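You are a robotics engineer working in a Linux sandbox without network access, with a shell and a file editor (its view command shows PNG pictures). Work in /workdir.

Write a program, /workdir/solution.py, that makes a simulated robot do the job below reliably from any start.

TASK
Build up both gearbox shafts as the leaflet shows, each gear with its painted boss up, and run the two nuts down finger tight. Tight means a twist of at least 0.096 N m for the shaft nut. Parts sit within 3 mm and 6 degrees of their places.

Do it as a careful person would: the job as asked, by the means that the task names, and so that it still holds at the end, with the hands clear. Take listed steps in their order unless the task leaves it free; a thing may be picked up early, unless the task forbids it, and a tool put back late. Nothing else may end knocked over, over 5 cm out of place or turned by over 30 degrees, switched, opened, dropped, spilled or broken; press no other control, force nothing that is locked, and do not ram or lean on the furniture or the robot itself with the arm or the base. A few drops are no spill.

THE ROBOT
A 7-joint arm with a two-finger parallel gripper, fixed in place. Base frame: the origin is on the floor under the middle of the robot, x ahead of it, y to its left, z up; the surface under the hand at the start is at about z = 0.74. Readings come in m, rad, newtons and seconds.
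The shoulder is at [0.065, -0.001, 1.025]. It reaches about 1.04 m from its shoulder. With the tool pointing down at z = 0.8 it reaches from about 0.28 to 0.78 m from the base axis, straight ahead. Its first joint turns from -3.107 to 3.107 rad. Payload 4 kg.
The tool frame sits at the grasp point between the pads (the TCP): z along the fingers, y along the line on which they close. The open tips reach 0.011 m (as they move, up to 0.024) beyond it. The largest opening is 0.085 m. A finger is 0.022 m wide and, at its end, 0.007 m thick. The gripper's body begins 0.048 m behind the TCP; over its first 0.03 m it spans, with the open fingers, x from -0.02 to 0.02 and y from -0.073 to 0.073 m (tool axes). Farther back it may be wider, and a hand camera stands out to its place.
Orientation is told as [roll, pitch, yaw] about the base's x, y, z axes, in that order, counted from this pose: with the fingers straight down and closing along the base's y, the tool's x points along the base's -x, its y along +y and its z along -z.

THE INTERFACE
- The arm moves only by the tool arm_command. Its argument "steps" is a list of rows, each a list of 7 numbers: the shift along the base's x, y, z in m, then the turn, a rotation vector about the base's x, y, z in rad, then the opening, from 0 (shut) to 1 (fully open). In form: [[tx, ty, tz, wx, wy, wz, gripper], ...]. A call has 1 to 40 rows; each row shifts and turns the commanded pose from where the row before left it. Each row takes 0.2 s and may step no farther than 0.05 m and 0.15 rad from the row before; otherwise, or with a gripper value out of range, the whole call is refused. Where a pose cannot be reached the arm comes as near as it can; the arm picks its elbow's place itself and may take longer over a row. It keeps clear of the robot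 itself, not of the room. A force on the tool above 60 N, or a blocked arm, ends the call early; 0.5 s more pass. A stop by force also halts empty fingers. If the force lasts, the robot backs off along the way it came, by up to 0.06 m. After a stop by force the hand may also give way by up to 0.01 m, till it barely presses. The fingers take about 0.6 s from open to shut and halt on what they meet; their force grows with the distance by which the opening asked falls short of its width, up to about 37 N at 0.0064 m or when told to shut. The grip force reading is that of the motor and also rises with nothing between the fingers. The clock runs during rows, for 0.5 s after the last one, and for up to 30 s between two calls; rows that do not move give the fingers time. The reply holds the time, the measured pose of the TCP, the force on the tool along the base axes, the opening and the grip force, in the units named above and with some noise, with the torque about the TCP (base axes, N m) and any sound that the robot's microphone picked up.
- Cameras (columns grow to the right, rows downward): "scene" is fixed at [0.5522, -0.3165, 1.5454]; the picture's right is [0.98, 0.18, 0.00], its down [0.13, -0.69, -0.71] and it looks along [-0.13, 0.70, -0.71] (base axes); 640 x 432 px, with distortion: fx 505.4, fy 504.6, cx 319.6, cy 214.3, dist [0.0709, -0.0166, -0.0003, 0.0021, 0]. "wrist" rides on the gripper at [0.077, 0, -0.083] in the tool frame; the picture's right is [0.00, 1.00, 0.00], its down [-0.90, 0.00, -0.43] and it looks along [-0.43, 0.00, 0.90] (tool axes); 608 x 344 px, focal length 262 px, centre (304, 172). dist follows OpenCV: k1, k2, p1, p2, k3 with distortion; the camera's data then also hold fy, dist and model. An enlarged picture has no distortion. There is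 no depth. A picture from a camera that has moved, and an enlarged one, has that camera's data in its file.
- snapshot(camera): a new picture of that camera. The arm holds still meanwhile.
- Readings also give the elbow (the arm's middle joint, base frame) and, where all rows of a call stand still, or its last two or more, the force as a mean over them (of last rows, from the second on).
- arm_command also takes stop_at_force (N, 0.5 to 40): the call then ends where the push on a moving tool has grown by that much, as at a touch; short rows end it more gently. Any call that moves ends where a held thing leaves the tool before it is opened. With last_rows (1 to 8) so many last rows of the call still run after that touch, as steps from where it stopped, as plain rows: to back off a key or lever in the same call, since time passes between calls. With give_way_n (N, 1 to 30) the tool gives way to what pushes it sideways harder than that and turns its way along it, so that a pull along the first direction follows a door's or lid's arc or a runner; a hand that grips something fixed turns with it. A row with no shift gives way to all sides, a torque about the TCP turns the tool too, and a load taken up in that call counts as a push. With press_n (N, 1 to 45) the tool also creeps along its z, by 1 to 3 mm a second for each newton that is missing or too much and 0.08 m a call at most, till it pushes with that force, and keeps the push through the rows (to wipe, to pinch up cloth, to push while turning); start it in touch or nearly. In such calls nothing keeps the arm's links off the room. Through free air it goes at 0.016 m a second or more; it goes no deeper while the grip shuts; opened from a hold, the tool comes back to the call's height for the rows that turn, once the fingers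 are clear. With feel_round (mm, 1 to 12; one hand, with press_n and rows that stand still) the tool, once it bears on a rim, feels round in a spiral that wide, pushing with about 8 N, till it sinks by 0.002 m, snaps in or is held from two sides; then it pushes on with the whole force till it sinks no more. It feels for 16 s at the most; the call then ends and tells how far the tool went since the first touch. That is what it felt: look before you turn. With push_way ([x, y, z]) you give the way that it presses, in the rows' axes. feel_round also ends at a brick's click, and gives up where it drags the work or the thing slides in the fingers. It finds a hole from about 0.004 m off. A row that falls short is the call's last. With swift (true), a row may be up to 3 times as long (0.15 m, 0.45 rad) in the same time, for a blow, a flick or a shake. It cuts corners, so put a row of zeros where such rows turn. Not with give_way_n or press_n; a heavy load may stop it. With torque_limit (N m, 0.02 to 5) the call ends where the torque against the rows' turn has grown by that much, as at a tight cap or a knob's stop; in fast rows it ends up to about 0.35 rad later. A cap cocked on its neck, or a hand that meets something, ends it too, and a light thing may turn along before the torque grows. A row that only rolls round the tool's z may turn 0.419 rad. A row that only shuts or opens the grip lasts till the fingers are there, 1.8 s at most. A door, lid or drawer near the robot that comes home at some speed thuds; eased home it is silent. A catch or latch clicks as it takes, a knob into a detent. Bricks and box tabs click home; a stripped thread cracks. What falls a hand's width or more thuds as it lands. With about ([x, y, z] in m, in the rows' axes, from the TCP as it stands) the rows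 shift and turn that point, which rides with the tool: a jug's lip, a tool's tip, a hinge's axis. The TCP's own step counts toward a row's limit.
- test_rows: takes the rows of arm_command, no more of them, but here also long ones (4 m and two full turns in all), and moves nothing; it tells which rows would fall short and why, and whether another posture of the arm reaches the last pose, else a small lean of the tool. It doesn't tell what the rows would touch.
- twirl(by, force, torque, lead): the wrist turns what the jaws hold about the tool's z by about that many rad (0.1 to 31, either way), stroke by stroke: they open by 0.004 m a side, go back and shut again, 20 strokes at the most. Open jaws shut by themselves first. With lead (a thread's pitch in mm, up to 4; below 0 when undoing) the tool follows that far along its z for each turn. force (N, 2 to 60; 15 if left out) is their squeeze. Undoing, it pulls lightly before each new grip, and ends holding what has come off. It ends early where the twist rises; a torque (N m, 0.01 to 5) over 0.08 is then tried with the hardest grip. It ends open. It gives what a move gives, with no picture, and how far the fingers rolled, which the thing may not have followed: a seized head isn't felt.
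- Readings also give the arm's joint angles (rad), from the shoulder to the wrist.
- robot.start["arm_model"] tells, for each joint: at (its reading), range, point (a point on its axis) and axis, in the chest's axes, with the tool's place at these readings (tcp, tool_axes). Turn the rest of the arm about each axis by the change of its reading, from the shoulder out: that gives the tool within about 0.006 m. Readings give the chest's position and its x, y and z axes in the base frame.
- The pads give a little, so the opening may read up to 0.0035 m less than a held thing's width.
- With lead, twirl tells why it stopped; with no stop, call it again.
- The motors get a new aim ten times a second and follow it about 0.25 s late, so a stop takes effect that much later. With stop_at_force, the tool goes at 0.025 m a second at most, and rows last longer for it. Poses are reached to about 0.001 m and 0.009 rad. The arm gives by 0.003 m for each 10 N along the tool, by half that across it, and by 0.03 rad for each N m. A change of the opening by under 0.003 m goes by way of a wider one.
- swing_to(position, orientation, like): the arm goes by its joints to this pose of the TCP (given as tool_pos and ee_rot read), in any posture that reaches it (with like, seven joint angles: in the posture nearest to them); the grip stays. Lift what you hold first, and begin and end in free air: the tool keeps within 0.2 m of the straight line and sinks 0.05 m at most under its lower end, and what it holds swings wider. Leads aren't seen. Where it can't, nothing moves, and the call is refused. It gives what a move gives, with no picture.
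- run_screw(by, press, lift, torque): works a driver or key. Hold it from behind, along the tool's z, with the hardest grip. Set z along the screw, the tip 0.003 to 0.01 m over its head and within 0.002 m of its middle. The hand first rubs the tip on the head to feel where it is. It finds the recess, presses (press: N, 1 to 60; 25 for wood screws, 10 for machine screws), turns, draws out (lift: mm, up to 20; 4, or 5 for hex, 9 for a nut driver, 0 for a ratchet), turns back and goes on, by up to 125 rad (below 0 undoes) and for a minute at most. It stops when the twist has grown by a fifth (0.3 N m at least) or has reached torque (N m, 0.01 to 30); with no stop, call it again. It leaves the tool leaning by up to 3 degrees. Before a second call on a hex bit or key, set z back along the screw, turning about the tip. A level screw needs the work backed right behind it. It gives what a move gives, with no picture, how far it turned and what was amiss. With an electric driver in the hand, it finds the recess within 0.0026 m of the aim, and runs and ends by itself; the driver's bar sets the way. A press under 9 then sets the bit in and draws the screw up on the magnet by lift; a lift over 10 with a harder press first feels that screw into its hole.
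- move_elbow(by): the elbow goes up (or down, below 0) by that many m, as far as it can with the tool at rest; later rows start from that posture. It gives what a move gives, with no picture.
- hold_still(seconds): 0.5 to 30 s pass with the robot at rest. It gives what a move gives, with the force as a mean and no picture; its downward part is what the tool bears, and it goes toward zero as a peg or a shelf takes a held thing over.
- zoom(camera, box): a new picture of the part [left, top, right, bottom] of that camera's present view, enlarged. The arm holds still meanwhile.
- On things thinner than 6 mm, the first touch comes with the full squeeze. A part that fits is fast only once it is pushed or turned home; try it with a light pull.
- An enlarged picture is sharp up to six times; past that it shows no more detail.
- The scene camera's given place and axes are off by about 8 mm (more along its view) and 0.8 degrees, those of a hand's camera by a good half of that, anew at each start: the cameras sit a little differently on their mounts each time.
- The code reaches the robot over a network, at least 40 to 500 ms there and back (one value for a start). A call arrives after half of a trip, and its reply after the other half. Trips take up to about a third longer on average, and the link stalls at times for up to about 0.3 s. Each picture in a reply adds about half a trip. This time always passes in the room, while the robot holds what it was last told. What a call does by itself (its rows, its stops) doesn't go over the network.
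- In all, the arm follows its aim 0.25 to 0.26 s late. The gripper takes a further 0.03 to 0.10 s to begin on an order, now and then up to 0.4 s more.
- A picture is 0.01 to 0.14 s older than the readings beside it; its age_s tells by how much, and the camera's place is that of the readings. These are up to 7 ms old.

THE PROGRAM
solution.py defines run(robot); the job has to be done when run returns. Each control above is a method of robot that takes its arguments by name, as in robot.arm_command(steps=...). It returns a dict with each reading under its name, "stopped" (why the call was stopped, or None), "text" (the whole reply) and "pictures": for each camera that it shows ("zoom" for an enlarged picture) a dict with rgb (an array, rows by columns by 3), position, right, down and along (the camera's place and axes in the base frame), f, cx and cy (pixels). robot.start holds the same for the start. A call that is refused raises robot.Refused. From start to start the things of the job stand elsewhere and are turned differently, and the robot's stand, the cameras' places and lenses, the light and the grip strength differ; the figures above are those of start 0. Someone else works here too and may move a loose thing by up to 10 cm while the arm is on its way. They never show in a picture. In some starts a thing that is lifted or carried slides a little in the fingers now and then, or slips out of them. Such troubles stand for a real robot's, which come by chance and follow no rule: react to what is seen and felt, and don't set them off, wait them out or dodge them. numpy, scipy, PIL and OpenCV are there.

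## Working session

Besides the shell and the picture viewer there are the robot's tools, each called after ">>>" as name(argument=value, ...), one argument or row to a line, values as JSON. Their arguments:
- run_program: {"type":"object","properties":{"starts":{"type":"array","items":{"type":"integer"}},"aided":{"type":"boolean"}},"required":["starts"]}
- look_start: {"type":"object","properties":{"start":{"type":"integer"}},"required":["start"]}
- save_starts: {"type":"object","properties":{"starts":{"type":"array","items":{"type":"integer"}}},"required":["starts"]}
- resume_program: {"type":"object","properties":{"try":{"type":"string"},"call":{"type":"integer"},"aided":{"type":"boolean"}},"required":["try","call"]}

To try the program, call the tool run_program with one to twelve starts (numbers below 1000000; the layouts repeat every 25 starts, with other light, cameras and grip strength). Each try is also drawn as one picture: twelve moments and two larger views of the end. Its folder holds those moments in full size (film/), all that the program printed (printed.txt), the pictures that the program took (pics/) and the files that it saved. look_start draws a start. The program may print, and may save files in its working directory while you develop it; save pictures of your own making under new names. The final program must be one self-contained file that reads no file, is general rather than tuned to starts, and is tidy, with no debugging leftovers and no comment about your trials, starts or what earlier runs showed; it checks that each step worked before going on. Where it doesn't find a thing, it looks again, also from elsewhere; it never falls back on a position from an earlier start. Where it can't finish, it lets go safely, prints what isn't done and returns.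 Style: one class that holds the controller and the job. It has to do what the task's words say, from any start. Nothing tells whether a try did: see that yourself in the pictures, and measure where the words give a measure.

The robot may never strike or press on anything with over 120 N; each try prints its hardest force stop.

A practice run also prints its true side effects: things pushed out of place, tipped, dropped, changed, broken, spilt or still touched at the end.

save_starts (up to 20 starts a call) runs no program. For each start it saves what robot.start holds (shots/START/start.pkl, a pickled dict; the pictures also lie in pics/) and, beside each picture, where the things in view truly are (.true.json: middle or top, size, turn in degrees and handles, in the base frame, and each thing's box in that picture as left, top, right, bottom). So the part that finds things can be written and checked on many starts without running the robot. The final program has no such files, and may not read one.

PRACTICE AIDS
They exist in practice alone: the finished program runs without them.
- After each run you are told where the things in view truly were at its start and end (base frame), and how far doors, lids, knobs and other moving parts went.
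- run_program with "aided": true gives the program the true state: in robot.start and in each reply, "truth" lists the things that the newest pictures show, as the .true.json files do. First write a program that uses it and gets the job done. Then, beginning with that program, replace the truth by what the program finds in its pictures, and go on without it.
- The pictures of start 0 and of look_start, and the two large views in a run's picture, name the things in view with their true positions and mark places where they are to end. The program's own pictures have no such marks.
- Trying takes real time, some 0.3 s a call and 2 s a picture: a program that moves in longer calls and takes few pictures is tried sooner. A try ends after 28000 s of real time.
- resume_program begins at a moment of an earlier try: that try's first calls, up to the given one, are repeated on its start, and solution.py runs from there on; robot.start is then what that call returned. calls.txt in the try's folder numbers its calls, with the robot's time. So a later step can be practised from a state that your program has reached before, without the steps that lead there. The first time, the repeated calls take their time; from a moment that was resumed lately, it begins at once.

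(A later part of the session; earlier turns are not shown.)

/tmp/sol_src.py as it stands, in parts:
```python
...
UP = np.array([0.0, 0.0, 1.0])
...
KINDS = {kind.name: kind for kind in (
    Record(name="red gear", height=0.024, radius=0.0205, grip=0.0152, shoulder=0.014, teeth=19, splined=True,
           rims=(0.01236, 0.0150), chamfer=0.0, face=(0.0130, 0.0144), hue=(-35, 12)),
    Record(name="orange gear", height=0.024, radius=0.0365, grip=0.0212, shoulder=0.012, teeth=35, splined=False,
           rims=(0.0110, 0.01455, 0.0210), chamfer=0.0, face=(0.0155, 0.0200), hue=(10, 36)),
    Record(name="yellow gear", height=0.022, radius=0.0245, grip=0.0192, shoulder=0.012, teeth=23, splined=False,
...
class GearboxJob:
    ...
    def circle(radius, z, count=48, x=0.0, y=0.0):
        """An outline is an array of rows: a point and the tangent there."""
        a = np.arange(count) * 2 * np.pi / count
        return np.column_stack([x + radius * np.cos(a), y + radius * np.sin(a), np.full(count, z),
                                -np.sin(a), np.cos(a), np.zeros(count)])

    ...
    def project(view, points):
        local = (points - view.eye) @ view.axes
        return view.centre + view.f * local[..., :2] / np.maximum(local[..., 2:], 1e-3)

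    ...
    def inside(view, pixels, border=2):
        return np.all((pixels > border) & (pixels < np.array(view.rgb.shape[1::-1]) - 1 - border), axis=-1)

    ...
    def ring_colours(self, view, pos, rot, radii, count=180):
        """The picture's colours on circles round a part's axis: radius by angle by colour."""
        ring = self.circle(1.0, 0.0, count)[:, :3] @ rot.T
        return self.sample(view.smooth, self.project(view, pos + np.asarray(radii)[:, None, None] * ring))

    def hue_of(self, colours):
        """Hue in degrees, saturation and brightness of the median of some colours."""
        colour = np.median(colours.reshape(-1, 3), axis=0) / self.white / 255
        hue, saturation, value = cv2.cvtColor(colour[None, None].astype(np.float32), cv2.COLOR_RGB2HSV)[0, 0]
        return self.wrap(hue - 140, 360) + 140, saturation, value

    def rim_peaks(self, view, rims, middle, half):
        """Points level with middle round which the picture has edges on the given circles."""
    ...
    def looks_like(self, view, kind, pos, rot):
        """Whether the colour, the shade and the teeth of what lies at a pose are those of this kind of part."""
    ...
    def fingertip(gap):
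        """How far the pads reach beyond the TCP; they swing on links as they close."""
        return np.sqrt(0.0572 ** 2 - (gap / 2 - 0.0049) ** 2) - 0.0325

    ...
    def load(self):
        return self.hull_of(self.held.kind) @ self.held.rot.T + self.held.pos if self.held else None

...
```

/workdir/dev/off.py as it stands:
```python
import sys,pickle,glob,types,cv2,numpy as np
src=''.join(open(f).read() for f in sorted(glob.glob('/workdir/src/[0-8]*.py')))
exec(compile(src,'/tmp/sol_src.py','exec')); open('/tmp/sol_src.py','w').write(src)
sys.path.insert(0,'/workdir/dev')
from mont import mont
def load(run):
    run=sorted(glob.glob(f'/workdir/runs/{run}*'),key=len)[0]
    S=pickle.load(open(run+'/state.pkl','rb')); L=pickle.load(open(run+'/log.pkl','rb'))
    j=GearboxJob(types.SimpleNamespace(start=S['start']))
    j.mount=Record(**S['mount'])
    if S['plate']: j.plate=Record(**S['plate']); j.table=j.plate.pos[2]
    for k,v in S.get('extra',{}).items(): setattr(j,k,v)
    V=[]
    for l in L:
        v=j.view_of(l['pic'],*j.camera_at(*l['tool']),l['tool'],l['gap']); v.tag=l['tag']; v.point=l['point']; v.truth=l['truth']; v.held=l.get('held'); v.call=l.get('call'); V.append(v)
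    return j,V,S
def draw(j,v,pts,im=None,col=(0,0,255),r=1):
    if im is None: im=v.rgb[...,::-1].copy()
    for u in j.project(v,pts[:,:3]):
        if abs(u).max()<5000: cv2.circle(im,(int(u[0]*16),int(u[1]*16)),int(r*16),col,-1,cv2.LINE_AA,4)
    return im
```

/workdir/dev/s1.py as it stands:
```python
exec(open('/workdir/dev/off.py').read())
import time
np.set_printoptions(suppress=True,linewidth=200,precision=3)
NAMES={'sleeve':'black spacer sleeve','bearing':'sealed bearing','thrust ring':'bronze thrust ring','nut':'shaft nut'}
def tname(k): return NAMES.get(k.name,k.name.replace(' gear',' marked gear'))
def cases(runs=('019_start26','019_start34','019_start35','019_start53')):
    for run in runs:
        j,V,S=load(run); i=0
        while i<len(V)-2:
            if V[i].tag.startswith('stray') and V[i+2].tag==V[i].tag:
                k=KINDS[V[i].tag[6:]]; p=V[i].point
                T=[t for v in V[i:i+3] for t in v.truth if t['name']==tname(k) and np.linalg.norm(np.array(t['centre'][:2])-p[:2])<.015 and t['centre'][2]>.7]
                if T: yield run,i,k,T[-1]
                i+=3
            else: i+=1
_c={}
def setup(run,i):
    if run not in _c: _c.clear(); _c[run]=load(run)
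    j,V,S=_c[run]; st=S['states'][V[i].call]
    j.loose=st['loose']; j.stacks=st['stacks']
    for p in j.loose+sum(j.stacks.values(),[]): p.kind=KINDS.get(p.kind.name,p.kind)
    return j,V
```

View /workdir/dev/m.png

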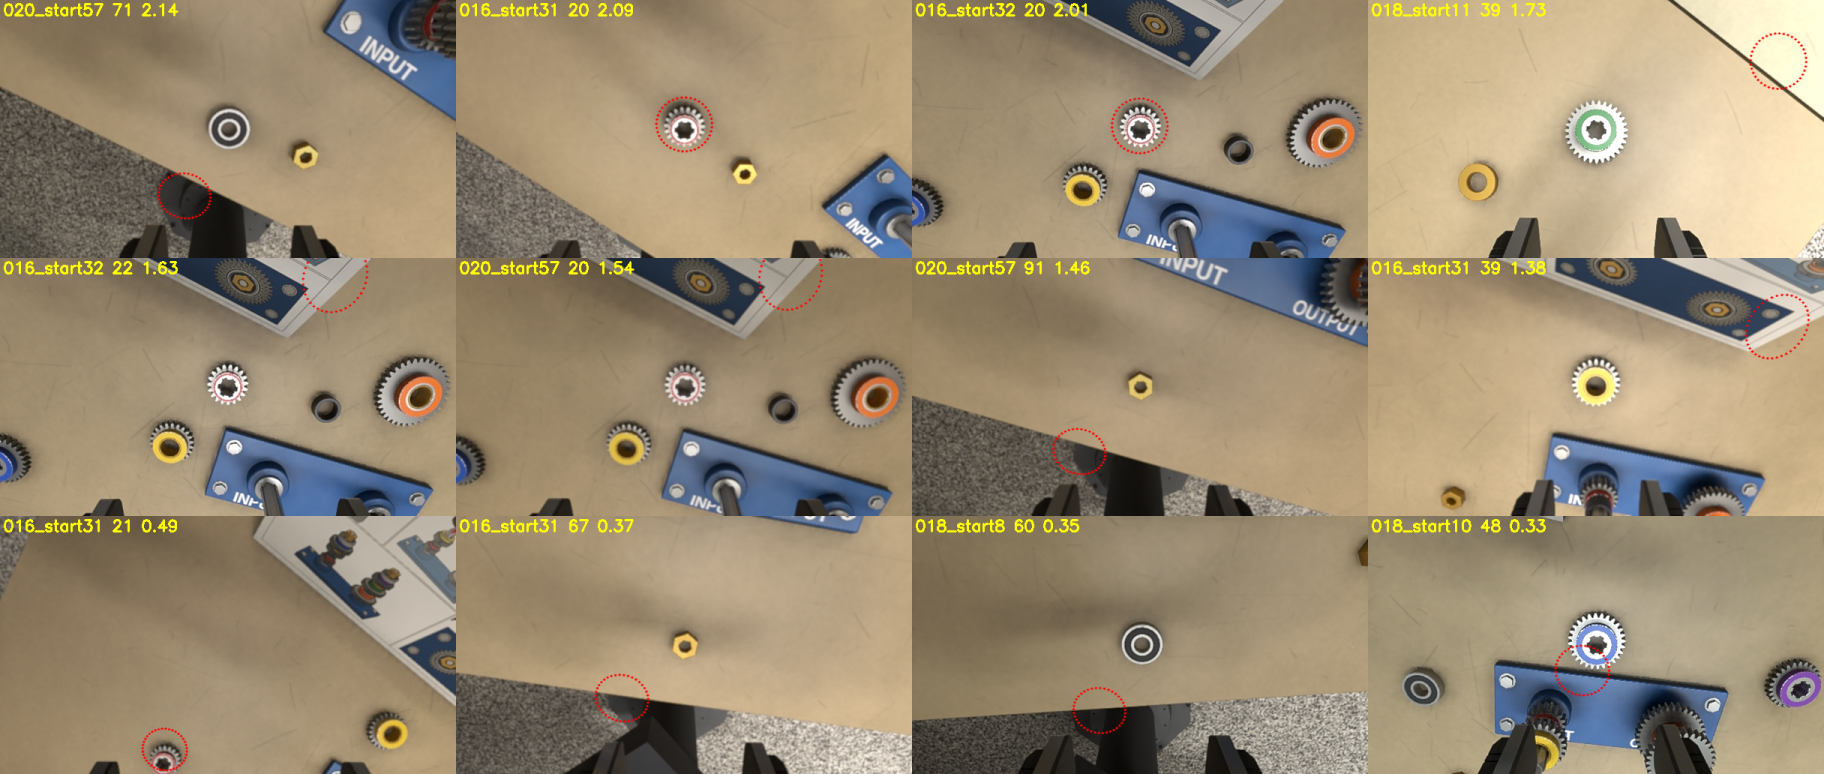

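```bash
cd /workdir && cat > dev/s9.py <<'E'
exec(open('/workdir/dev/s1.py').read())
import glob,collections
D=[]
for run in sorted(glob.glob('/workdir/runs/01[6789]_*')+glob.glob('/workdir/runs/020_*')):
    run=run.split('/')[-1]; j,V,S=load(run)
    for i,v in enumerate(V):
        if v.point is None or not(290<v.f<460 and v.eye[2]>1.0 and v.held is None and v.point[2]<.78 and i>12) or not v.truth: continue
        for t in v.truth:
            for k in KINDS.values():
                if t['name']==tname(k) and t['tilt']==0 and abs(t['centre'][2]-.74-k.height/2)<.002:
                    p=np.array(t['centre'])+UP*k.height/2; rim=j.circle(max(k.radius,.028)+.004,0,12)[:,:3]+p; px=j.project(v,rim)
                    fing=j.project(v,v.tool[0]+v.tool[1]@[.013,0,j.fingertip(v.gap)])[1]
                    if j.inside(v,px).all() and px[:,1].max()<fing and (np.abs((p-j.plate.pos)@j.plate.rot)[:2]>[.2,.12]).any():
                        pk=j.rim_peaks(v,k.rims,p-UP*k.chamfer,.04); pk=[q for q in pk if np.linalg.norm(q[1]-p)<.004]
                        if not pk: D.append((run,i,k.name,0,None,None,None)); continue
                        s,q=max(pk,key=lambda q:q[0]); q=q+UP*k.chamfer
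                        D.append((run,i,k.name,s,j.ring_colours(v,q,np.eye(3),np.linspace(*k.face,3)),j.white,j.looks_like(v,k,q,np.eye(3))))
pickle.dump(D,open('/tmp/cols.pkl','wb'))
for k in KINDS.values():
    R=[d for d in D if d[2]==k.name]; G=[d for d in R if d[3]]
    H=[]
    for d in G: j.white=d[5]; H.append(j.hue_of(d[4]))
    H=np.array(H)
    print(k.name,len(R),'nopeak',len(R)-len(G),'minscore %.2f'%min(d[3] for d in G),'unlike',sum(not d[6] for d in G),'hue',H[:,0].min().round(),H[:,0].max().round(),k.hue,'sat',np.percentile(H[:,1],[0,2,10,90,100]).round(2))
    for d,h in zip(G,H):
        if not d[6]: print('    ',d[0],d[1],h.round(2),np.median(d[4].reshape(-1,3),0).round(),d[5].round(2))
    print('    nopeak',[(d[0],d[1]) for d in R if not d[3]][:8])
E
python3 dev/s9.py
```

```text
red gear 49 nopeak 0 minscore 0.63 unlike 0 hue -19.0 6.0 (-35, 12) sat [0.12 0.14 0.2  0.45 0.5 ]
    nopeak []
orange gear 46 nopeak 0 minscore 0.95 unlike 0 hue 14.0 25.0 (10, 36) sat [0.34 0.35 0.37 0.56 0.67]
    nopeak []
yellow gear 49 nopeak 0 minscore 0.71 unlike 0 hue 46.0 52.0 (36, 75) sat [0.46 0.47 0.49 0.71 0.76]
    nopeak []
green gear 51 nopeak 0 minscore 0.89 unlike 0 hue 132.0 142.0 (100, 170) sat [0.25 0.26 0.28 0.43 0.52]
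    nopeak []
blue gear 37 nopeak 0 minscore 0.88 unlike 0 hue 224.0 228.0 (200, 245) sat [0.38 0.39 0.41 0.6  0.62]
    nopeak []
purple gear 34 nopeak 0 minscore 0.81 unlike 0 hue 262.0 270.0 (245, 310) sat [0.29 0.29 0.34 0.47 0.49]
    nopeak []
sleeve 60 nopeak 0 minscore 0.74 unlike 0 hue -36.0 318.0 None sat [0.01 0.01 0.02 0.07 0.19]
    nopeak []
thrust ring 43 nopeak 0 minscore 0.93 unlike 0 hue 40.0 74.0 (30, 110) sat [0.1  0.16 0.22 0.55 0.58]
    nopeak []
bearing 92 nopeak 0 minscore 0.93 unlike 0 hue 221.0 238.0 None sat [0.04 0.04 0.05 0.11 0.13]
    nopeak []
nut 146 nopeak 0 minscore 0.60 unlike 0 hue 41.0 66.0 (30, 110) sat [0.24 0.28 0.35 0.56 0.6 ]
    nopeak []
```

```bash
cd /workdir && ls src dev && wc -l src/* && cat dev/mk.sh && cat src/00_head* src/10_geom* src/20_motion*
```

```text
dev:
ba0.py
ba1.py
ba2.py
base.py
dbg.py
e1.py
e10.py
e11.py
e12.py
e13.py
e14.py
e2.py
e3.py
e4.py
e5.py
e6.py
e7.py
e8.py
e9.py
ed.py
full.py
geo.py
lay.py
leaf.py
m.png
m2.png
mk.sh
mont.py
off.py
s1.py
s2.py
s3.py
s4.py
s5.py
s6.py
s7.py
s8.py
s9.py
showlog.py
t1.py
t10.py
t11.py
t12.py
t2.py
t3.py
t4.py
t5.py
t6.py
t7.py
t8.py
t9.py
vis0.py

src:
00_head.py
10_geom.py
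20_motion.py
30_camera.py
40_plate.py
45_leaflet.py
50_parts.py
60_room.py
70_pick.py
75_stray.py
80_fit.py
85_job.py
99_run.py
   93 src/00_head.py
   37 src/10_geom.py
  142 src/20_motion.py
   97 src/30_camera.py
  148 src/40_plate.py
   40 src/45_leaflet.py
  124 src/50_parts.py
  110 src/60_room.py
  210 src/70_pick.py
  146 src/75_stray.py
  105 src/80_fit.py
   90 src/85_job.py
    4 src/99_run.py
 1346 total
#!/bin/bash
cd /workdir
if [ -n "$1" ]; then cat src/[0-8]*.py dev/dbg.py dev/$1.py > solution.py; else cat src/*.py | grep -v 'self\.debug(' > solution.py; fi
python3 -m py_compile solution.py
"""Builds both gearbox shafts as the leaflet shows and runs the two nuts down finger tight."""

from itertools import product
from types import SimpleNamespace as Record

import cv2
import numpy as np
from scipy.optimize import least_squares
from scipy.spatial.transform import Rotation

UP = np.array([0.0, 0.0, 1.0])
FINGERS_DOWN = np.diag([-1.0, 1.0, -1.0])
FULL_GAP = 0.085
TABLE_GUESS = 0.74

# The base plate in its own frame: x from INPUT to OUTPUT, y away from the lettering, z up from the table.
PLATE_HALF = (0.130, 0.045)
PLATE_TOP = 0.012
COLLAR_TOP = 0.036
LETTERING = (-0.042, -0.027)
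SHAFT_X = {"INPUT": -0.066, "OUTPUT": 0.066}
SHAFT_TOP = {"INPUT": 0.150, "OUTPUT": 0.162}
TIP_RADIUS = 0.005
THREAD_PITCH = 0.00175
FINGER_TIGHT = 0.2
SEATED = 0.004

LEAFLET_SIZE = (0.421, 0.300)
LEAFLET_LEAN = 0.523
LEAFLET_FOOT = 0.005

# The parts. grip: the radius at which the fingers hold it; shoulder: the height of a gear's teeth; rims: the
# circles that show on its top, a chamfer's depth below it; face: the band of that top whose colour tells it.
KINDS = {kind.name: kind for kind in (
    Record(name="red gear", height=0.024, radius=0.0205, grip=0.0152, shoulder=0.014, teeth=19, splined=True,
           rims=(0.01236, 0.0150), chamfer=0.0, face=(0.0130, 0.0144), hue=(-35, 12)),
    Record(name="orange gear", height=0.024, radius=0.0365, grip=0.0212, shoulder=0.012, teeth=35, splined=False,
           rims=(0.0110, 0.01455, 0.0210), chamfer=0.0, face=(0.0155, 0.0200), hue=(10, 36)),
    Record(name="yellow gear", height=0.022, radius=0.0245, grip=0.0192, shoulder=0.012, teeth=23, splined=False,
           rims=(0.0110, 0.0190), chamfer=0.0, face=(0.0135, 0.0182), hue=(36, 75)),
    Record(name="green gear", height=0.024, radius=0.0325, grip=0.0212, shoulder=0.012, teeth=31, splined=True,
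           rims=(0.01455, 0.0210), chamfer=0.0, face=(0.0155, 0.0200), hue=(100, 170)),
    Record(name="blue gear", height=0.022, radius=0.0295, grip=0.0212, shoulder=0.012, teeth=28, splined=True,
           rims=(0.01455, 0.0210), chamfer=0.0, face=(0.0155, 0.0200), hue=(200, 245)),
    Record(name="purple gear", height=0.022, radius=0.0275, grip=0.0212, shoulder=0.012, teeth=26, splined=True,
           rims=(0.01455, 0.0210), chamfer=0.0, face=(0.0155, 0.0200), hue=(245, 310)),
    Record(name="sleeve", height=0.016, radius=0.014, grip=0.014, shoulder=0.0, teeth=0, splined=False,
           rims=(0.01045, 0.0140), chamfer=0.0007, face=(0.0116, 0.0129), hue=None),
    Record(name="thrust ring", height=0.010, radius=0.020, grip=0.020, shoulder=0.0, teeth=0, splined=False,
           rims=(0.01045, 0.0200), chamfer=0.0007, face=(0.0120, 0.0188), hue=(30, 110)),
    Record(name="bearing", height=0.013, radius=0.021, grip=0.021, shoulder=0.0, teeth=0, splined=False,
           rims=(0.00785, 0.0115, 0.0175, 0.0210), chamfer=0.0006, face=(0.0130, 0.0160), hue=None),
    Record(name="nut", height=0.014, radius=0.0139, grip=0.012, shoulder=0.0, teeth=0, splined=False,
           rims=(0.0065, 0.0126), chamfer=0.0004, face=(0.0080, 0.0110), hue=(30, 110)))}
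NUT = KINDS["nut"]
# One of the six grooves of a splined bore, as the x and y of its corners.
GROOVE = ((0.0081, -0.003), (0.0102, -0.003), (0.0102, 0.003), (0.0081, 0.003))

# The leaflet's steps, in its order.
STEPS = (("red gear", "INPUT"), ("orange gear", "OUTPUT"), ("sleeve", "INPUT"), ("sleeve", "OUTPUT"),
         ("yellow gear", "INPUT"), ("green gear", "OUTPUT"), ("thrust ring", "OUTPUT"),
         ("blue gear", "INPUT"), ("purple gear", "OUTPUT"), ("bearing", "INPUT"), ("bearing", "OUTPUT"),
         ("nut", "INPUT"), ("nut", "OUTPUT"))


class Setback(Exception):
    """A step did not work out."""


class GearboxJob:
    """The controller of the arm, its vision and the assembly job."""

    def __init__(self, robot):
        self.robot = robot
        self.take(robot.start)
        self.gap = FULL_GAP
        self.table = TABLE_GUESS
        self.plate = self.leaflet = None
        self.white = np.ones(3)
        self.loose, self.held, self.shapes = [], None, {}
        self.troubled, self.fumbles = False, 0
        self.stacks = {shaft: [] for shaft in SHAFT_X}
        model, chest = robot.start["arm_model"], np.array(robot.start["chest position"])
        self.arm = Record(at=np.array(model["at"]), limits=np.array(model["range"]),
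                          points=np.array(model["point"]) + chest, axes=self.unit(np.array(model["axis"])),
                          tcp=np.array(model["tcp"]) + chest, rot=np.array(model["tool_axes"]).T)
        picture = robot.start["pictures"]["wrist"]
        self.frame_size = picture["rgb"].shape[1::-1]
        self.lens = (picture["f"], picture["cx"], picture["cy"])
        axes = np.column_stack([picture[key] for key in ("right", "down", "along")])
        self.mount = Record(pos=self.rot.T @ (picture["position"] - self.pos),
                            rot=Rotation.from_matrix(self.rot.T @ axes).as_matrix())

    # ------------------------------------------------------------------ geometry

    @staticmethod
    def unit(v):
        return v / np.linalg.norm(v, axis=-1, keepdims=True)

    @staticmethod
    def wrap(angle, period=2 * np.pi):
        return (angle + period / 2) % period - period / 2

    @staticmethod
    def turn(vector):
        return Rotation.from_rotvec(vector).as_matrix()

    @staticmethod
    def turn_vector(matrix):
        return Rotation.from_matrix(matrix).as_rotvec()

    @staticmethod
    def circle(radius, z, count=48, x=0.0, y=0.0):
        """An outline is an array of rows: a point and the tangent there."""
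        a = np.arange(count) * 2 * np.pi / count
        return np.column_stack([x + radius * np.cos(a), y + radius * np.sin(a), np.full(count, z),
                                -np.sin(a), np.cos(a), np.zeros(count)])

    def polygon(self, corners, spacing):
        sides = []
        for a, b in zip(corners, np.roll(corners, -1, axis=0)):
            count = max(2, round(np.linalg.norm(b - a) / spacing))
            share = (np.arange(count)[:, None] + 1) / (count + 1)
            sides.append(np.hstack([a + share * (b - a), np.tile(self.unit(b - a), (count, 1))]))
        return np.vstack(sides)

    @staticmethod
    def placed(outline, pos, rot):
        return np.hstack([outline[:, :3] @ rot.T + pos, outline[:, 3:] @ rot.T])

    # ------------------------------------------------------------------ the arm

    @property
    def pos(self):
        return np.array(self.reading["tool_pos"])

    @property
    def rot(self):
        return Rotation.from_euler("xyz", self.reading["ee_rot"]).as_matrix() @ FINGERS_DOWN

    def bearing_of(self, point):
        return np.arctan2(*(np.asarray(point)[:2] - self.arm.points[0, :2])[::-1])

    def hand(self, point, spin, lean=0.0):
        """Tool axes at a point: leaning away from the robot; at spin 0 the camera is on the far side."""
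        return self.turn(UP * self.bearing_of(point)) @ self.turn([0, -lean, 0]) \
            @ self.turn(UP * (spin + np.pi)) @ FINGERS_DOWN

    def forward(self, joints):
        rot, shift, points, axes = np.eye(3), np.zeros(3), [], []
        for point, axis, step in zip(self.arm.points, self.arm.axes,
                                     self.turn(self.arm.axes * (joints - self.arm.at)[:, None])):
            points.append(rot @ point + shift)
            axes.append(rot @ axis)
            shift, rot = shift + rot @ (point - step @ point), rot @ step
        return rot @ self.arm.tcp + shift, rot @ self.arm.rot, np.array(points), np.array(axes)

    def wrist_of(self, pos, rot):
        return pos - rot[:, 2] * np.linalg.norm(self.arm.tcp - self.arm.points[5])

    def spin_of(self, pos, rot):
        """About the angle of the last joint in the elbow-up posture."""
        bearing = self.bearing_of(self.wrist_of(pos, rot))
        side = np.array([-np.sin(bearing), np.cos(bearing), 0.0])
        return np.arctan2(rot[:, 0] @ side, -rot[:, 1] @ side)

    def posture(self, pos, rot):
        """Elbow-up joint angles for a pose of the tool."""
        joints = np.array([self.bearing_of(self.wrist_of(pos, rot)), 0.7, 0, 1.2, 0, 1.2, self.spin_of(pos, rot)])
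        for _ in range(40):
            at, axes_at, points, axes = self.forward(joints)
            miss = np.r_[pos - at, 0.3 * self.turn_vector(rot @ axes_at.T)]
            if np.linalg.norm(miss) < 2e-4:
                break
            jacobian = np.vstack([np.cross(axes, at - points).T, 0.3 * axes.T]) * [1, 1, 0, 1, 1, 1, 1]
            step = jacobian.T @ np.linalg.solve(jacobian @ jacobian.T + 1e-4 * np.eye(6), miss)
            joints += step * min(1.0, 0.4 / np.abs(step).max())
        return joints

    def in_reach(self, pos, rot):
        stretch = np.linalg.norm(self.wrist_of(pos, rot) - self.arm.points[0] - [0, 0, 0.128])
        return 0.28 < stretch < 0.715 and abs(self.spin_of(pos, rot)) < 2.85

    def comfortable(self, pos, rot):
        """Whether the joints are well inside their ranges at a pose, with the wrist bent."""
        if not self.in_reach(pos, rot):
            return False
        joints = self.posture(pos, rot)
        return joints[5] > 0.25 and abs(joints[4]) < 1.2 and (np.abs(joints) < self.arm.limits[:, 1] - 0.15).all()

    def take(self, reading):
        """Keeps the reply of a control that leaves the commanded pose where the tool is."""
        self.reading = reading
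        self.aim = (self.pos, self.rot)

    def command(self, rows, **options):
        """Sends rows of shift and turn with the present opening; returns why it ended early, if it did."""
        opening, stopped = float(np.clip(self.gap / FULL_GAP, 0, 1)), None
        yielding = "give_way_n" in options or "press_n" in options
        for first in range(0, len(rows), 40):
            steps = [[*map(float, row), opening] for row in rows[first:first + 40]]
            self.reading = self.robot.arm_command(steps=steps, **options)
            for step in steps:
                self.aim = (self.aim[0] + step[:3], self.turn(step[3:6]) @ self.aim[1])
            short = np.linalg.norm(self.aim[0] - self.pos) > 0.008 \
                or np.linalg.norm(self.turn_vector(self.aim[1] @ self.rot.T)) > 0.08
            stopped = self.reading["stopped"] or ("the arm fell short" if short and not yielding else None)
            if stopped or yielding:
                self.take(self.reading)
            self.check_grip()
            if stopped:
                break
        return stopped

    def check_grip(self):
        """Notices when the held part is gone; it is then looked for under the hand first."""
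        if self.held and (self.reading["finger_gap"] < self.gap + 0.004
                          or "left the tool" in (self.reading["stopped"] or "")):
            kind, self.held = self.held.kind, None
            self.loose.append(Record(kind=kind, pos=np.array([*self.pos[:2], self.table + kind.height]), rot=np.eye(3)))
            raise Setback(f"the {kind.name} is not in the fingers")

    def swing_over(self, bearing):
        """Rises well above the table and swings by the joints to a place in some direction, elbow up."""
        self.move(*self.raised(self.pos, self.rot, self.table + 0.41))
        pos = self.arm.points[0] * [1, 1, 0] + self.turn(UP * bearing) @ [0.5, 0, self.table + 0.41]
        rot = self.hand(pos, 0.0, 0.3)
        self.take(self.robot.swing_to(position=pos.tolist(), like=self.posture(pos, rot).tolist(),
                                      orientation=Rotation.from_matrix(rot @ FINGERS_DOWN).as_euler("xyz").tolist()))

    def between(self, start, end, shares):
        """Poses on the way from one pose to another; the hand spins the way its last joint allows."""
        (pos0, rot0), (pos1, rot1) = start, end
        spin0, spin1 = self.spin_of(pos0, rot0), self.spin_of(pos1, rot1)
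        base0, base1 = rot0 @ self.turn(UP * spin0), rot1 @ self.turn(UP * spin1)
        change = self.turn_vector(base1 @ base0.T)
        return [(pos0 + s * (pos1 - pos0),
                 self.turn(s * change) @ base0 @ self.turn(-UP * (spin0 + s * (spin1 - spin0)))) for s in shares]

    def move(self, pos, rot=None, stride=0.035, **options):
        """A straight move that starts and ends softly."""
        start, end = self.aim, (np.asarray(pos), self.aim[1] if rot is None else rot)
        probe = self.between(start, end, (0.0, 0.01))
        angle = 100 * np.linalg.norm(self.turn_vector(probe[1][1] @ probe[0][1].T))
        count = int(np.ceil(max(np.linalg.norm(end[0] - start[0]) / stride, angle / 0.12, 1)))
        weights = np.r_[0.3, 0.7, np.ones(count - 1), 0.7, 0.3] if count > 1 else np.ones(1)
        poses = self.between(start, end, np.r_[0, np.cumsum(weights) / weights.sum()])
        rows = [np.r_[b[0] - a[0], self.turn_vector(b[1] @ a[1].T)] for a, b in zip(poses, poses[1:])]
        stopped = self.command(rows + [np.zeros(6)], **options)
        # The joints stick by a little, so one reading only partly tells where the arm is aimed.
        self.aim = self.between(self.aim, (self.pos, self.rot), (0.35,))[0]
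        return stopped

    def settle(self, pos, rot):
        """A move that is repeated until the readings agree with its end."""
        for _ in range(3):
            stopped = self.move(pos, rot)
            if stopped or np.abs(pos - self.pos).max() < 0.0007:
                return stopped

    def unwind(self):
        """Brings the last joint to the middle of its range and the elbow up."""
        angle = self.reading["joint angles"][6]
        count = int(abs(angle) / 0.4) + 1
        self.command([np.r_[0, 0, 0, self.rot[:, 2] * angle / count]] * count)
        if abs(self.reading["joint angles"][2]) > 0.45:
            self.take(self.robot.move_elbow(by=0.3))

    def set_gap(self, gap):
        self.gap = gap
        return self.command([np.zeros(6)] * 3)
```

```bash
cd /workdir && cat src/30_camera* src/40_plate* src/45_leaflet*
```

```text
    # ------------------------------------------------------------------ pictures

    def camera_at(self, pos, rot, mount=None):
        mount = mount or self.mount
        return pos + rot @ mount.pos, rot @ mount.rot

    def look(self, point=None, radius=None):
        """A picture of the hand's camera, enlarged round a point if one is given."""
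        tool = (self.pos, self.rot)
        eye, axes = self.camera_at(*tool)
        if point is None:
            picture = self.robot.snapshot(camera="wrist")["pictures"]["wrist"]
        else:
            (width, height), (f, cx, cy) = self.frame_size, self.lens
            x, y, depth = axes.T @ (point - eye)
            rows = int(np.clip(2 * f * radius / depth, height / 6 + 1, height))
            columns = round(rows * width / height)
            left = int(np.clip(cx + f * x / depth - columns / 2, 0, width - columns))
            top = int(np.clip(cy + f * y / depth - rows / 2, 0, height - rows))
            box = [left, top, left + columns, top + rows]
            picture = self.robot.zoom(camera="wrist", box=box)["pictures"]["zoom"]
        return self.view_of(picture, eye, axes, tool, self.reading["finger_gap"])

    @staticmethod
    def view_of(picture, eye, axes, tool=None, gap=None):
        return Record(rgb=picture["rgb"], smooth=cv2.GaussianBlur(picture["rgb"].astype(np.float32), (0, 0), 0.8),
                      f=picture["f"], centre=np.array([picture["cx"], picture["cy"]]) - 0.5,
                      eye=eye, axes=axes, tool=tool, gap=gap)

    @staticmethod
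    def project(view, points):
        local = (points - view.eye) @ view.axes
        return view.centre + view.f * local[..., :2] / np.maximum(local[..., 2:], 1e-3)

    @staticmethod
    def sample(image, pixels):
        flat = np.ascontiguousarray(pixels, np.float32).reshape(-1, pixels.shape[-2], 2)
        values = cv2.remap(image, flat, None, cv2.INTER_LINEAR, borderMode=cv2.BORDER_REPLICATE)
        return values.reshape(pixels.shape[:-1] + image.shape[2:])

    @staticmethod
    def inside(view, pixels, border=2):
        return np.all((pixels > border) & (pixels < np.array(view.rgb.shape[1::-1]) - 1 - border), axis=-1)

    @staticmethod
    def in_sight(eye, points, posts, margin=0.0):
        """Which points show from a place above them, with none of some upright cylinders in the way."""
        sight, offset = (eye - points)[..., None, :], posts[:, :2] - points[..., None, :2]
        nearest = (offset * sight[..., :2]).sum(-1) / np.maximum((sight[..., :2] ** 2).sum(-1), 1e-9)
        last = (posts[:, 3] - points[..., 2:]) / sight[..., 2]
        share = np.clip(nearest, 0, np.maximum(last, 0))[..., None]
        passes = np.linalg.norm(offset - share * sight[..., :2], axis=-1) > posts[:, 2] + margin
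        return ((last < 0.01) | passes).all(-1)

    @staticmethod
    def level_grid(middle, half, cell, z):
        """Points of a level square at height z; columns run along x and rows along y."""
        steps = np.arange(-round(half / cell), round(half / cell) + 1) * cell
        x, y = np.meshgrid(middle[0] + steps, middle[1] + steps)
        return np.dstack([x, y, np.full_like(x, z)])

    def normals(self, view, outline):
        pixels = self.project(view, outline[:, :3])
        along = self.unit(self.project(view, outline[:, :3] + 1e-4 * outline[:, 3:]) - pixels)
        return pixels, along, along[:, ::-1] * [1, -1]

    def edges(self, view, outline, window):
        """The edge next to each point of an outline, within window metres: pixel, normal, found."""
        pixels, along, normal = self.normals(view, outline)
        reach = max(2.0, window * view.f / np.median((outline[:, :3] - view.eye) @ view.axes[:, 2]))
        steps = np.arange(-reach - 1, reach + 1.01, 0.5)
        line = pixels[:, None] + steps[:, None] * normal[:, None]
        profile = sum(self.sample(view.smooth, line + side * along[:, None]) for side in (-1.5, 0, 1.5)) / 3
        slope, steps = np.linalg.norm(profile[:, 2:] - profile[:, :-2], axis=2), steps[2:-2]
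        before, here, after = slope[:, :-2], slope[:, 1:-1], slope[:, 2:]
        merit = np.sqrt(here) * (here >= after) * (here > before) * np.exp(-(steps / reach) ** 2)
        best = (np.arange(len(outline)), merit.argmax(axis=1))
        curve = np.minimum(before[best] - 2 * here[best] + after[best], -1e-6)
        offset = steps[best[1]] + 0.25 * (before[best] - after[best]) / curve
        found = (merit[best] > 0) & (here[best] > 2.5) & self.inside(view, pixels, reach + 2)
        return pixels + offset[:, None] * normal, normal, found

    @staticmethod
    def edge_field(image, blur, floor=3.0):
        """Direction of the edges at twice their angle, of length near one wherever an edge is clear."""
        image = cv2.GaussianBlur(image, (0, 0), 0.7)
        dx, dy = cv2.Sobel(image, cv2.CV_32F, 1, 0) / 8, cv2.Sobel(image, cv2.CV_32F, 0, 1) / 8
        parts = np.dstack([(dx * dx - dy * dy).sum(2), (2 * dx * dy).sum(2), (dx * dx + dy * dy).sum(2)])
        return cv2.GaussianBlur(parts[..., :2] / (parts[..., 2:] + floor ** 2), (0, 0), blur)

    def agreement(self, view, field, outline, shifts):
        """How well an outline lies along the picture's edges, for each shift of it in space."""
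        normal = self.normals(view, outline)[2]
        doubled = np.column_stack([normal[:, 0] ** 2 - normal[:, 1] ** 2, 2 * normal[:, 0] * normal[:, 1]])
        pixels = self.project(view, outline[None, :, :3] + shifts[:, None])
        return ((self.sample(field, pixels) * doubled).sum(2) * self.inside(view, pixels)).mean(1)

    # ------------------------------------------------------------------ the plate and the camera's mount

    def on_plate(self, x, y, z):
        return self.plate.pos + self.plate.rot @ [x, y, z]

    def on_shaft(self, shaft, z):
        return self.on_plate(SHAFT_X[shaft], 0, z)

    def shaft_posts(self):
        """The boss, splines, journal and thread of each shaft, as upright cylinders: x, y, radius, top."""
        return np.array([(*self.on_shaft(shaft, 0)[:2], radius, self.table + height)
                         for shaft, top in SHAFT_TOP.items()
                         for radius, height in ((0.022, COLLAR_TOP - 0.005), (0.010, top - 0.030),
                                                (0.0075, top - 0.017), (0.006, top))])

    def spot_plate(self, view, middle, half, cell):
        """The blue rectangle of the plate's size in a picture: its score, middle and direction."""
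        grid = self.level_grid(middle, half, cell, self.table + PLATE_TOP)
        pixels = self.project(view, grid)
        red, green, blue = np.moveaxis(self.sample(view.smooth, pixels), 2, 0) + 5
        seen = self.inside(view, pixels)
        blueness = ((blue > 1.35 * red) & (green > 1.1 * red) & seen).astype(np.float32)
        bare = ((red > 1.12 * blue) & seen).astype(np.float32)
        kernel = self.level_grid((0, 0), 0.16, cell, 0)
        best = (0.0, None, None)
        for angles in (np.arange(0, 180, 4.0), np.arange(-3, 3.1, 0.5)):
            for yaw in np.radians(angles) + (best[2] or 0.0):
                out = (np.abs(kernel @ self.turn(UP * yaw))[..., :2] - PLATE_HALF).max(2)
                body, rim = (out < 0).astype(np.float32), ((out > 0) & (out < 0.02)).astype(np.float32)
                score = (cv2.filter2D(blueness, -1, body / body.sum() - rim / rim.sum())
                         + cv2.filter2D(bare, -1, rim / rim.sum() - body / body.sum())) / 2
                peak = np.unravel_index(score.argmax(), score.shape)
                if score[peak] > best[0]:
                    best = (score[peak], grid[peak] - UP * PLATE_TOP, yaw)
        return best

    def find_plate(self):
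        """Looks down on the table in one direction after another until the plate shows."""
        for bearing in (0.5, 0.0, 1.0, -0.5, 1.5, -1.0, -1.5):
            self.swing_over(bearing)
            score, middle, yaw = self.spot_plate(self.look(), self.pos, 0.45, 0.004)
            if score > 0.5:
                if np.cross(middle - self.arm.points[0], [np.cos(yaw), np.sin(yaw), 0])[2] > 0:
                    yaw += np.pi
                self.plate = Record(pos=middle, rot=self.turn(UP * yaw))
                return
        raise Setback("the plate with the shafts was not found")

    def plate_outline(self):
        corners = np.array([[x * PLATE_HALF[0], y * PLATE_HALF[1], PLATE_TOP]
                            for x, y in ((-1, -1), (1, -1), (1, 1), (-1, 1))])
        collars = [self.circle(0.0154, COLLAR_TOP, 32, x) for x in SHAFT_X.values()]
        washers = [self.circle(0.0088, PLATE_TOP + 0.002, 16, x, y) for x in (-0.115, 0.115) for y in (-0.028, 0.028)]
        return corners, np.vstack([self.polygon(corners, 0.006), *collars, *washers])

    def adjust(self, sightings):
        """Fits the camera's mount and the plate's pose to (view, plate points, pixels, normals, sigma)."""
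        start_mount, start_plate = self.mount, self.plate

        def unpack(x):
            return (Record(pos=start_mount.pos + x[:3], rot=self.turn(x[3:6]) @ start_mount.rot),
                    Record(pos=start_plate.pos + x[6:9], rot=self.turn(UP * x[9]) @ start_plate.rot))

        def misses(x):
            mount, plate = unpack(x)
            rows = [x[:3] / 0.005, x[3:6] / 0.01, np.full(100, (plate.pos[2] - TABLE_GUESS) / 0.0005)]
            for view, points, pixels, normal, sigma in sightings:
                view.eye, view.axes = self.camera_at(*view.tool, mount)
                rows.append(((self.project(view, points @ plate.rot.T + plate.pos) - pixels) * normal).sum(1) / sigma)
            return np.concatenate(rows)

        fit = least_squares(misses, np.zeros(10), loss="soft_l1", x_scale=1e-3)
        miss = np.median(np.abs(misses(fit.x)[106:]))
        self.mount, self.plate = unpack(fit.x)
        self.table = self.plate.pos[2]
        return miss

    def aim_camera(self, point, rot, distance, off_axis=0.42):
        """The tool's place from which the camera sees a point that far off, above the fingertips."""
        return point - rot @ (self.mount.pos + distance * np.array([-np.sin(off_axis), 0, np.cos(off_axis)]))

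    def spot_tip(self, view, shaft):
        """Where the flat end of a shaft shows in a picture, at its known height; None if it does not."""
        tip = self.on_shaft(shaft, SHAFT_TOP[shaft])
        rim = self.circle(TIP_RADIUS, 0, 40)
        shifts = self.level_grid((0, 0), 0.0024, 0.00012, 0).reshape(-1, 3)
        scale = view.f / np.linalg.norm(tip - view.eye)
        score = self.agreement(view, self.edge_field(view.smooth, 0.00008 * scale, 1.5),
                               self.placed(rim, tip, np.eye(3)), shifts)
        if score.max() < 0.3:
            return None
        tip = tip + shifts[score.argmax()]
        for window in (0.0004, 0.0002):
            outline = self.placed(rim, tip, np.eye(3))
            pixels, normal, found = self.edges(view, outline, window)
            fit = least_squares(lambda x: ((self.project(view, outline[:, :3] + [*x, 0]) - pixels) * normal).sum(1)
                                * found, np.zeros(2), loss="cauchy", x_scale=1e-4)
            tip = tip + [*fit.x, 0]
        return tip

    def calibrate(self):
        """Looks at the plate from all round, and so learns where it is and how the camera sits."""
        corners, outline = self.plate_outline()
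        wide, rough, tips = [], [], []
        for x, spin, lean in ((0.05, 0.0, 0.45), (0, 1.3, 0.1), (-0.06, 2.6, 0.0),
                              (0.06, -2.6, 0.4), (0, -1.3, 0.1), (-0.05, 0.0, 0.0)):
            middle = self.on_plate(0, 0, 0.02)
            rot = self.hand(middle, spin, lean)
            self.move(self.aim_camera(self.on_plate(x, 0, 0.02), rot, 0.36, 0.3), rot)
            view = self.look(middle, 0.14)
            score, at, yaw = self.spot_plate(view, middle, 0.2, 0.0025)
            if score > 0.4:
                yaw = self.wrap(yaw - self.turn_vector(self.plate.rot)[2], np.pi)
                pixels = self.project(view, corners @ (self.turn(UP * yaw) @ self.plate.rot).T + at)
                rough += [(view, corners, pixels, np.array(normal), 0.5) for normal in ((1, 0), (0, 1))]
                wide.append(view)
        if len(wide) < 4:
            raise Setback("the plate could not be seen from enough sides")

        def refine(window):
            sightings = list(tips)
            for view in wide:
                world = self.placed(outline, self.plate.pos, self.plate.rot)
                pixels, normal, found = self.edges(view, world, window)
                found &= self.in_sight(view.eye, world[:, :3], self.shaft_posts(), 0.002)
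                sightings.append((view, outline[found, :3], pixels[found], normal[found], 0.8))
            return self.adjust(sightings)

        self.adjust(rough)
        for window in (0.004, 0.0025, 0.0015):
            refine(window)
        for spin in (0.0, 2.1, -2.1):
            for shaft in SHAFT_X:
                tip = self.on_shaft(shaft, SHAFT_TOP[shaft])
                rot = self.hand(tip, spin)
                self.move(self.aim_camera(tip, rot, 0.14, 0.25), rot)
                view = self.look(tip, 0.015)
                seen = self.spot_tip(view, shaft)
                if seen is not None:
                    point = np.tile([SHAFT_X[shaft], 0, SHAFT_TOP[shaft]], (30, 1))
                    tips.append((view, point, self.project(view, seen), np.tile(np.eye(2), (15, 1)), 2.5))
        if len(tips) < 4:
            raise Setback("the shafts' ends are not where the plate has them")
        for window in (0.0015, 0.001):
            miss = refine(window)
        if miss > 1.5:
            raise Setback("the pictures of the plate do not agree")

    # ------------------------------------------------------------------ the leaflet

    def leaflet_points(self, shares):
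        """Points of the card in its own frame, from shares of its width and height."""
        slope = np.array([0, np.sin(LEAFLET_LEAN), np.cos(LEAFLET_LEAN)])
        return np.array([[(x - 0.5) * LEAFLET_SIZE[0], 0, LEAFLET_FOOT] + y * LEAFLET_SIZE[1] * slope
                         for x, y in shares])

    def spot_leaflet(self, view, middle):
        """The pose of the card's lower edge that best explains a picture, and how well it does."""
        outline = self.polygon(self.leaflet_points(((0, 0), (1, 0), (1, 1), (0, 1))), 0.03)
        best = (0.0, np.array([*middle[:2], self.table]), self.turn_vector(self.plate.rot)[2])
        for half, cell, span, step, blur in ((0.35, 0.007, 0.6, 0.05, 1.7), (0.03, 0.0015, 0.1, 0.008, 0.5)):
            field, shifts = self.edge_field(view.smooth, blur), self.level_grid((0, 0), half, cell, 0).reshape(-1, 3)
            (_, pos, start), best = best, (0.0, *best[1:])
            for yaw in start + np.arange(-span, span, step):
                score = self.agreement(view, field, self.placed(outline, pos, self.turn(UP * yaw)), shifts)
                if score.max() > best[0]:
                    best = (score.max(), pos + shifts[score.argmax()], yaw)
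        return best

    def find_leaflet(self):
        """The card is in the hand's way behind the plate, and its paper tells what white looks like."""
        for x in (-0.1, 0.2, -0.3):
            middle = self.on_plate(x, 0.3, 0.1)
            rot = self.hand(middle, 0.0, 1.0)
            self.move(self.aim_camera(middle, rot, 0.6, 0.3), rot)
            if self.take_leaflet(self.look(), middle):
                return
        raise Setback("the leaflet was not found")

    def take_leaflet(self, view, middle):
        score, pos, yaw = self.spot_leaflet(view, middle)
        if score > 0.75:
            self.leaflet = Record(pos=pos, rot=self.turn(UP * yaw))
            blank = self.leaflet_points([(x, y) for x in np.linspace(0.72, 0.95, 8) for y in (0.91, 0.94)])
            paper = self.sample(view.smooth, self.project(view, blank @ self.leaflet.rot.T + pos))
            self.white = np.median(paper / paper.mean(axis=1, keepdims=True), axis=0)
        return score > 0.75
```

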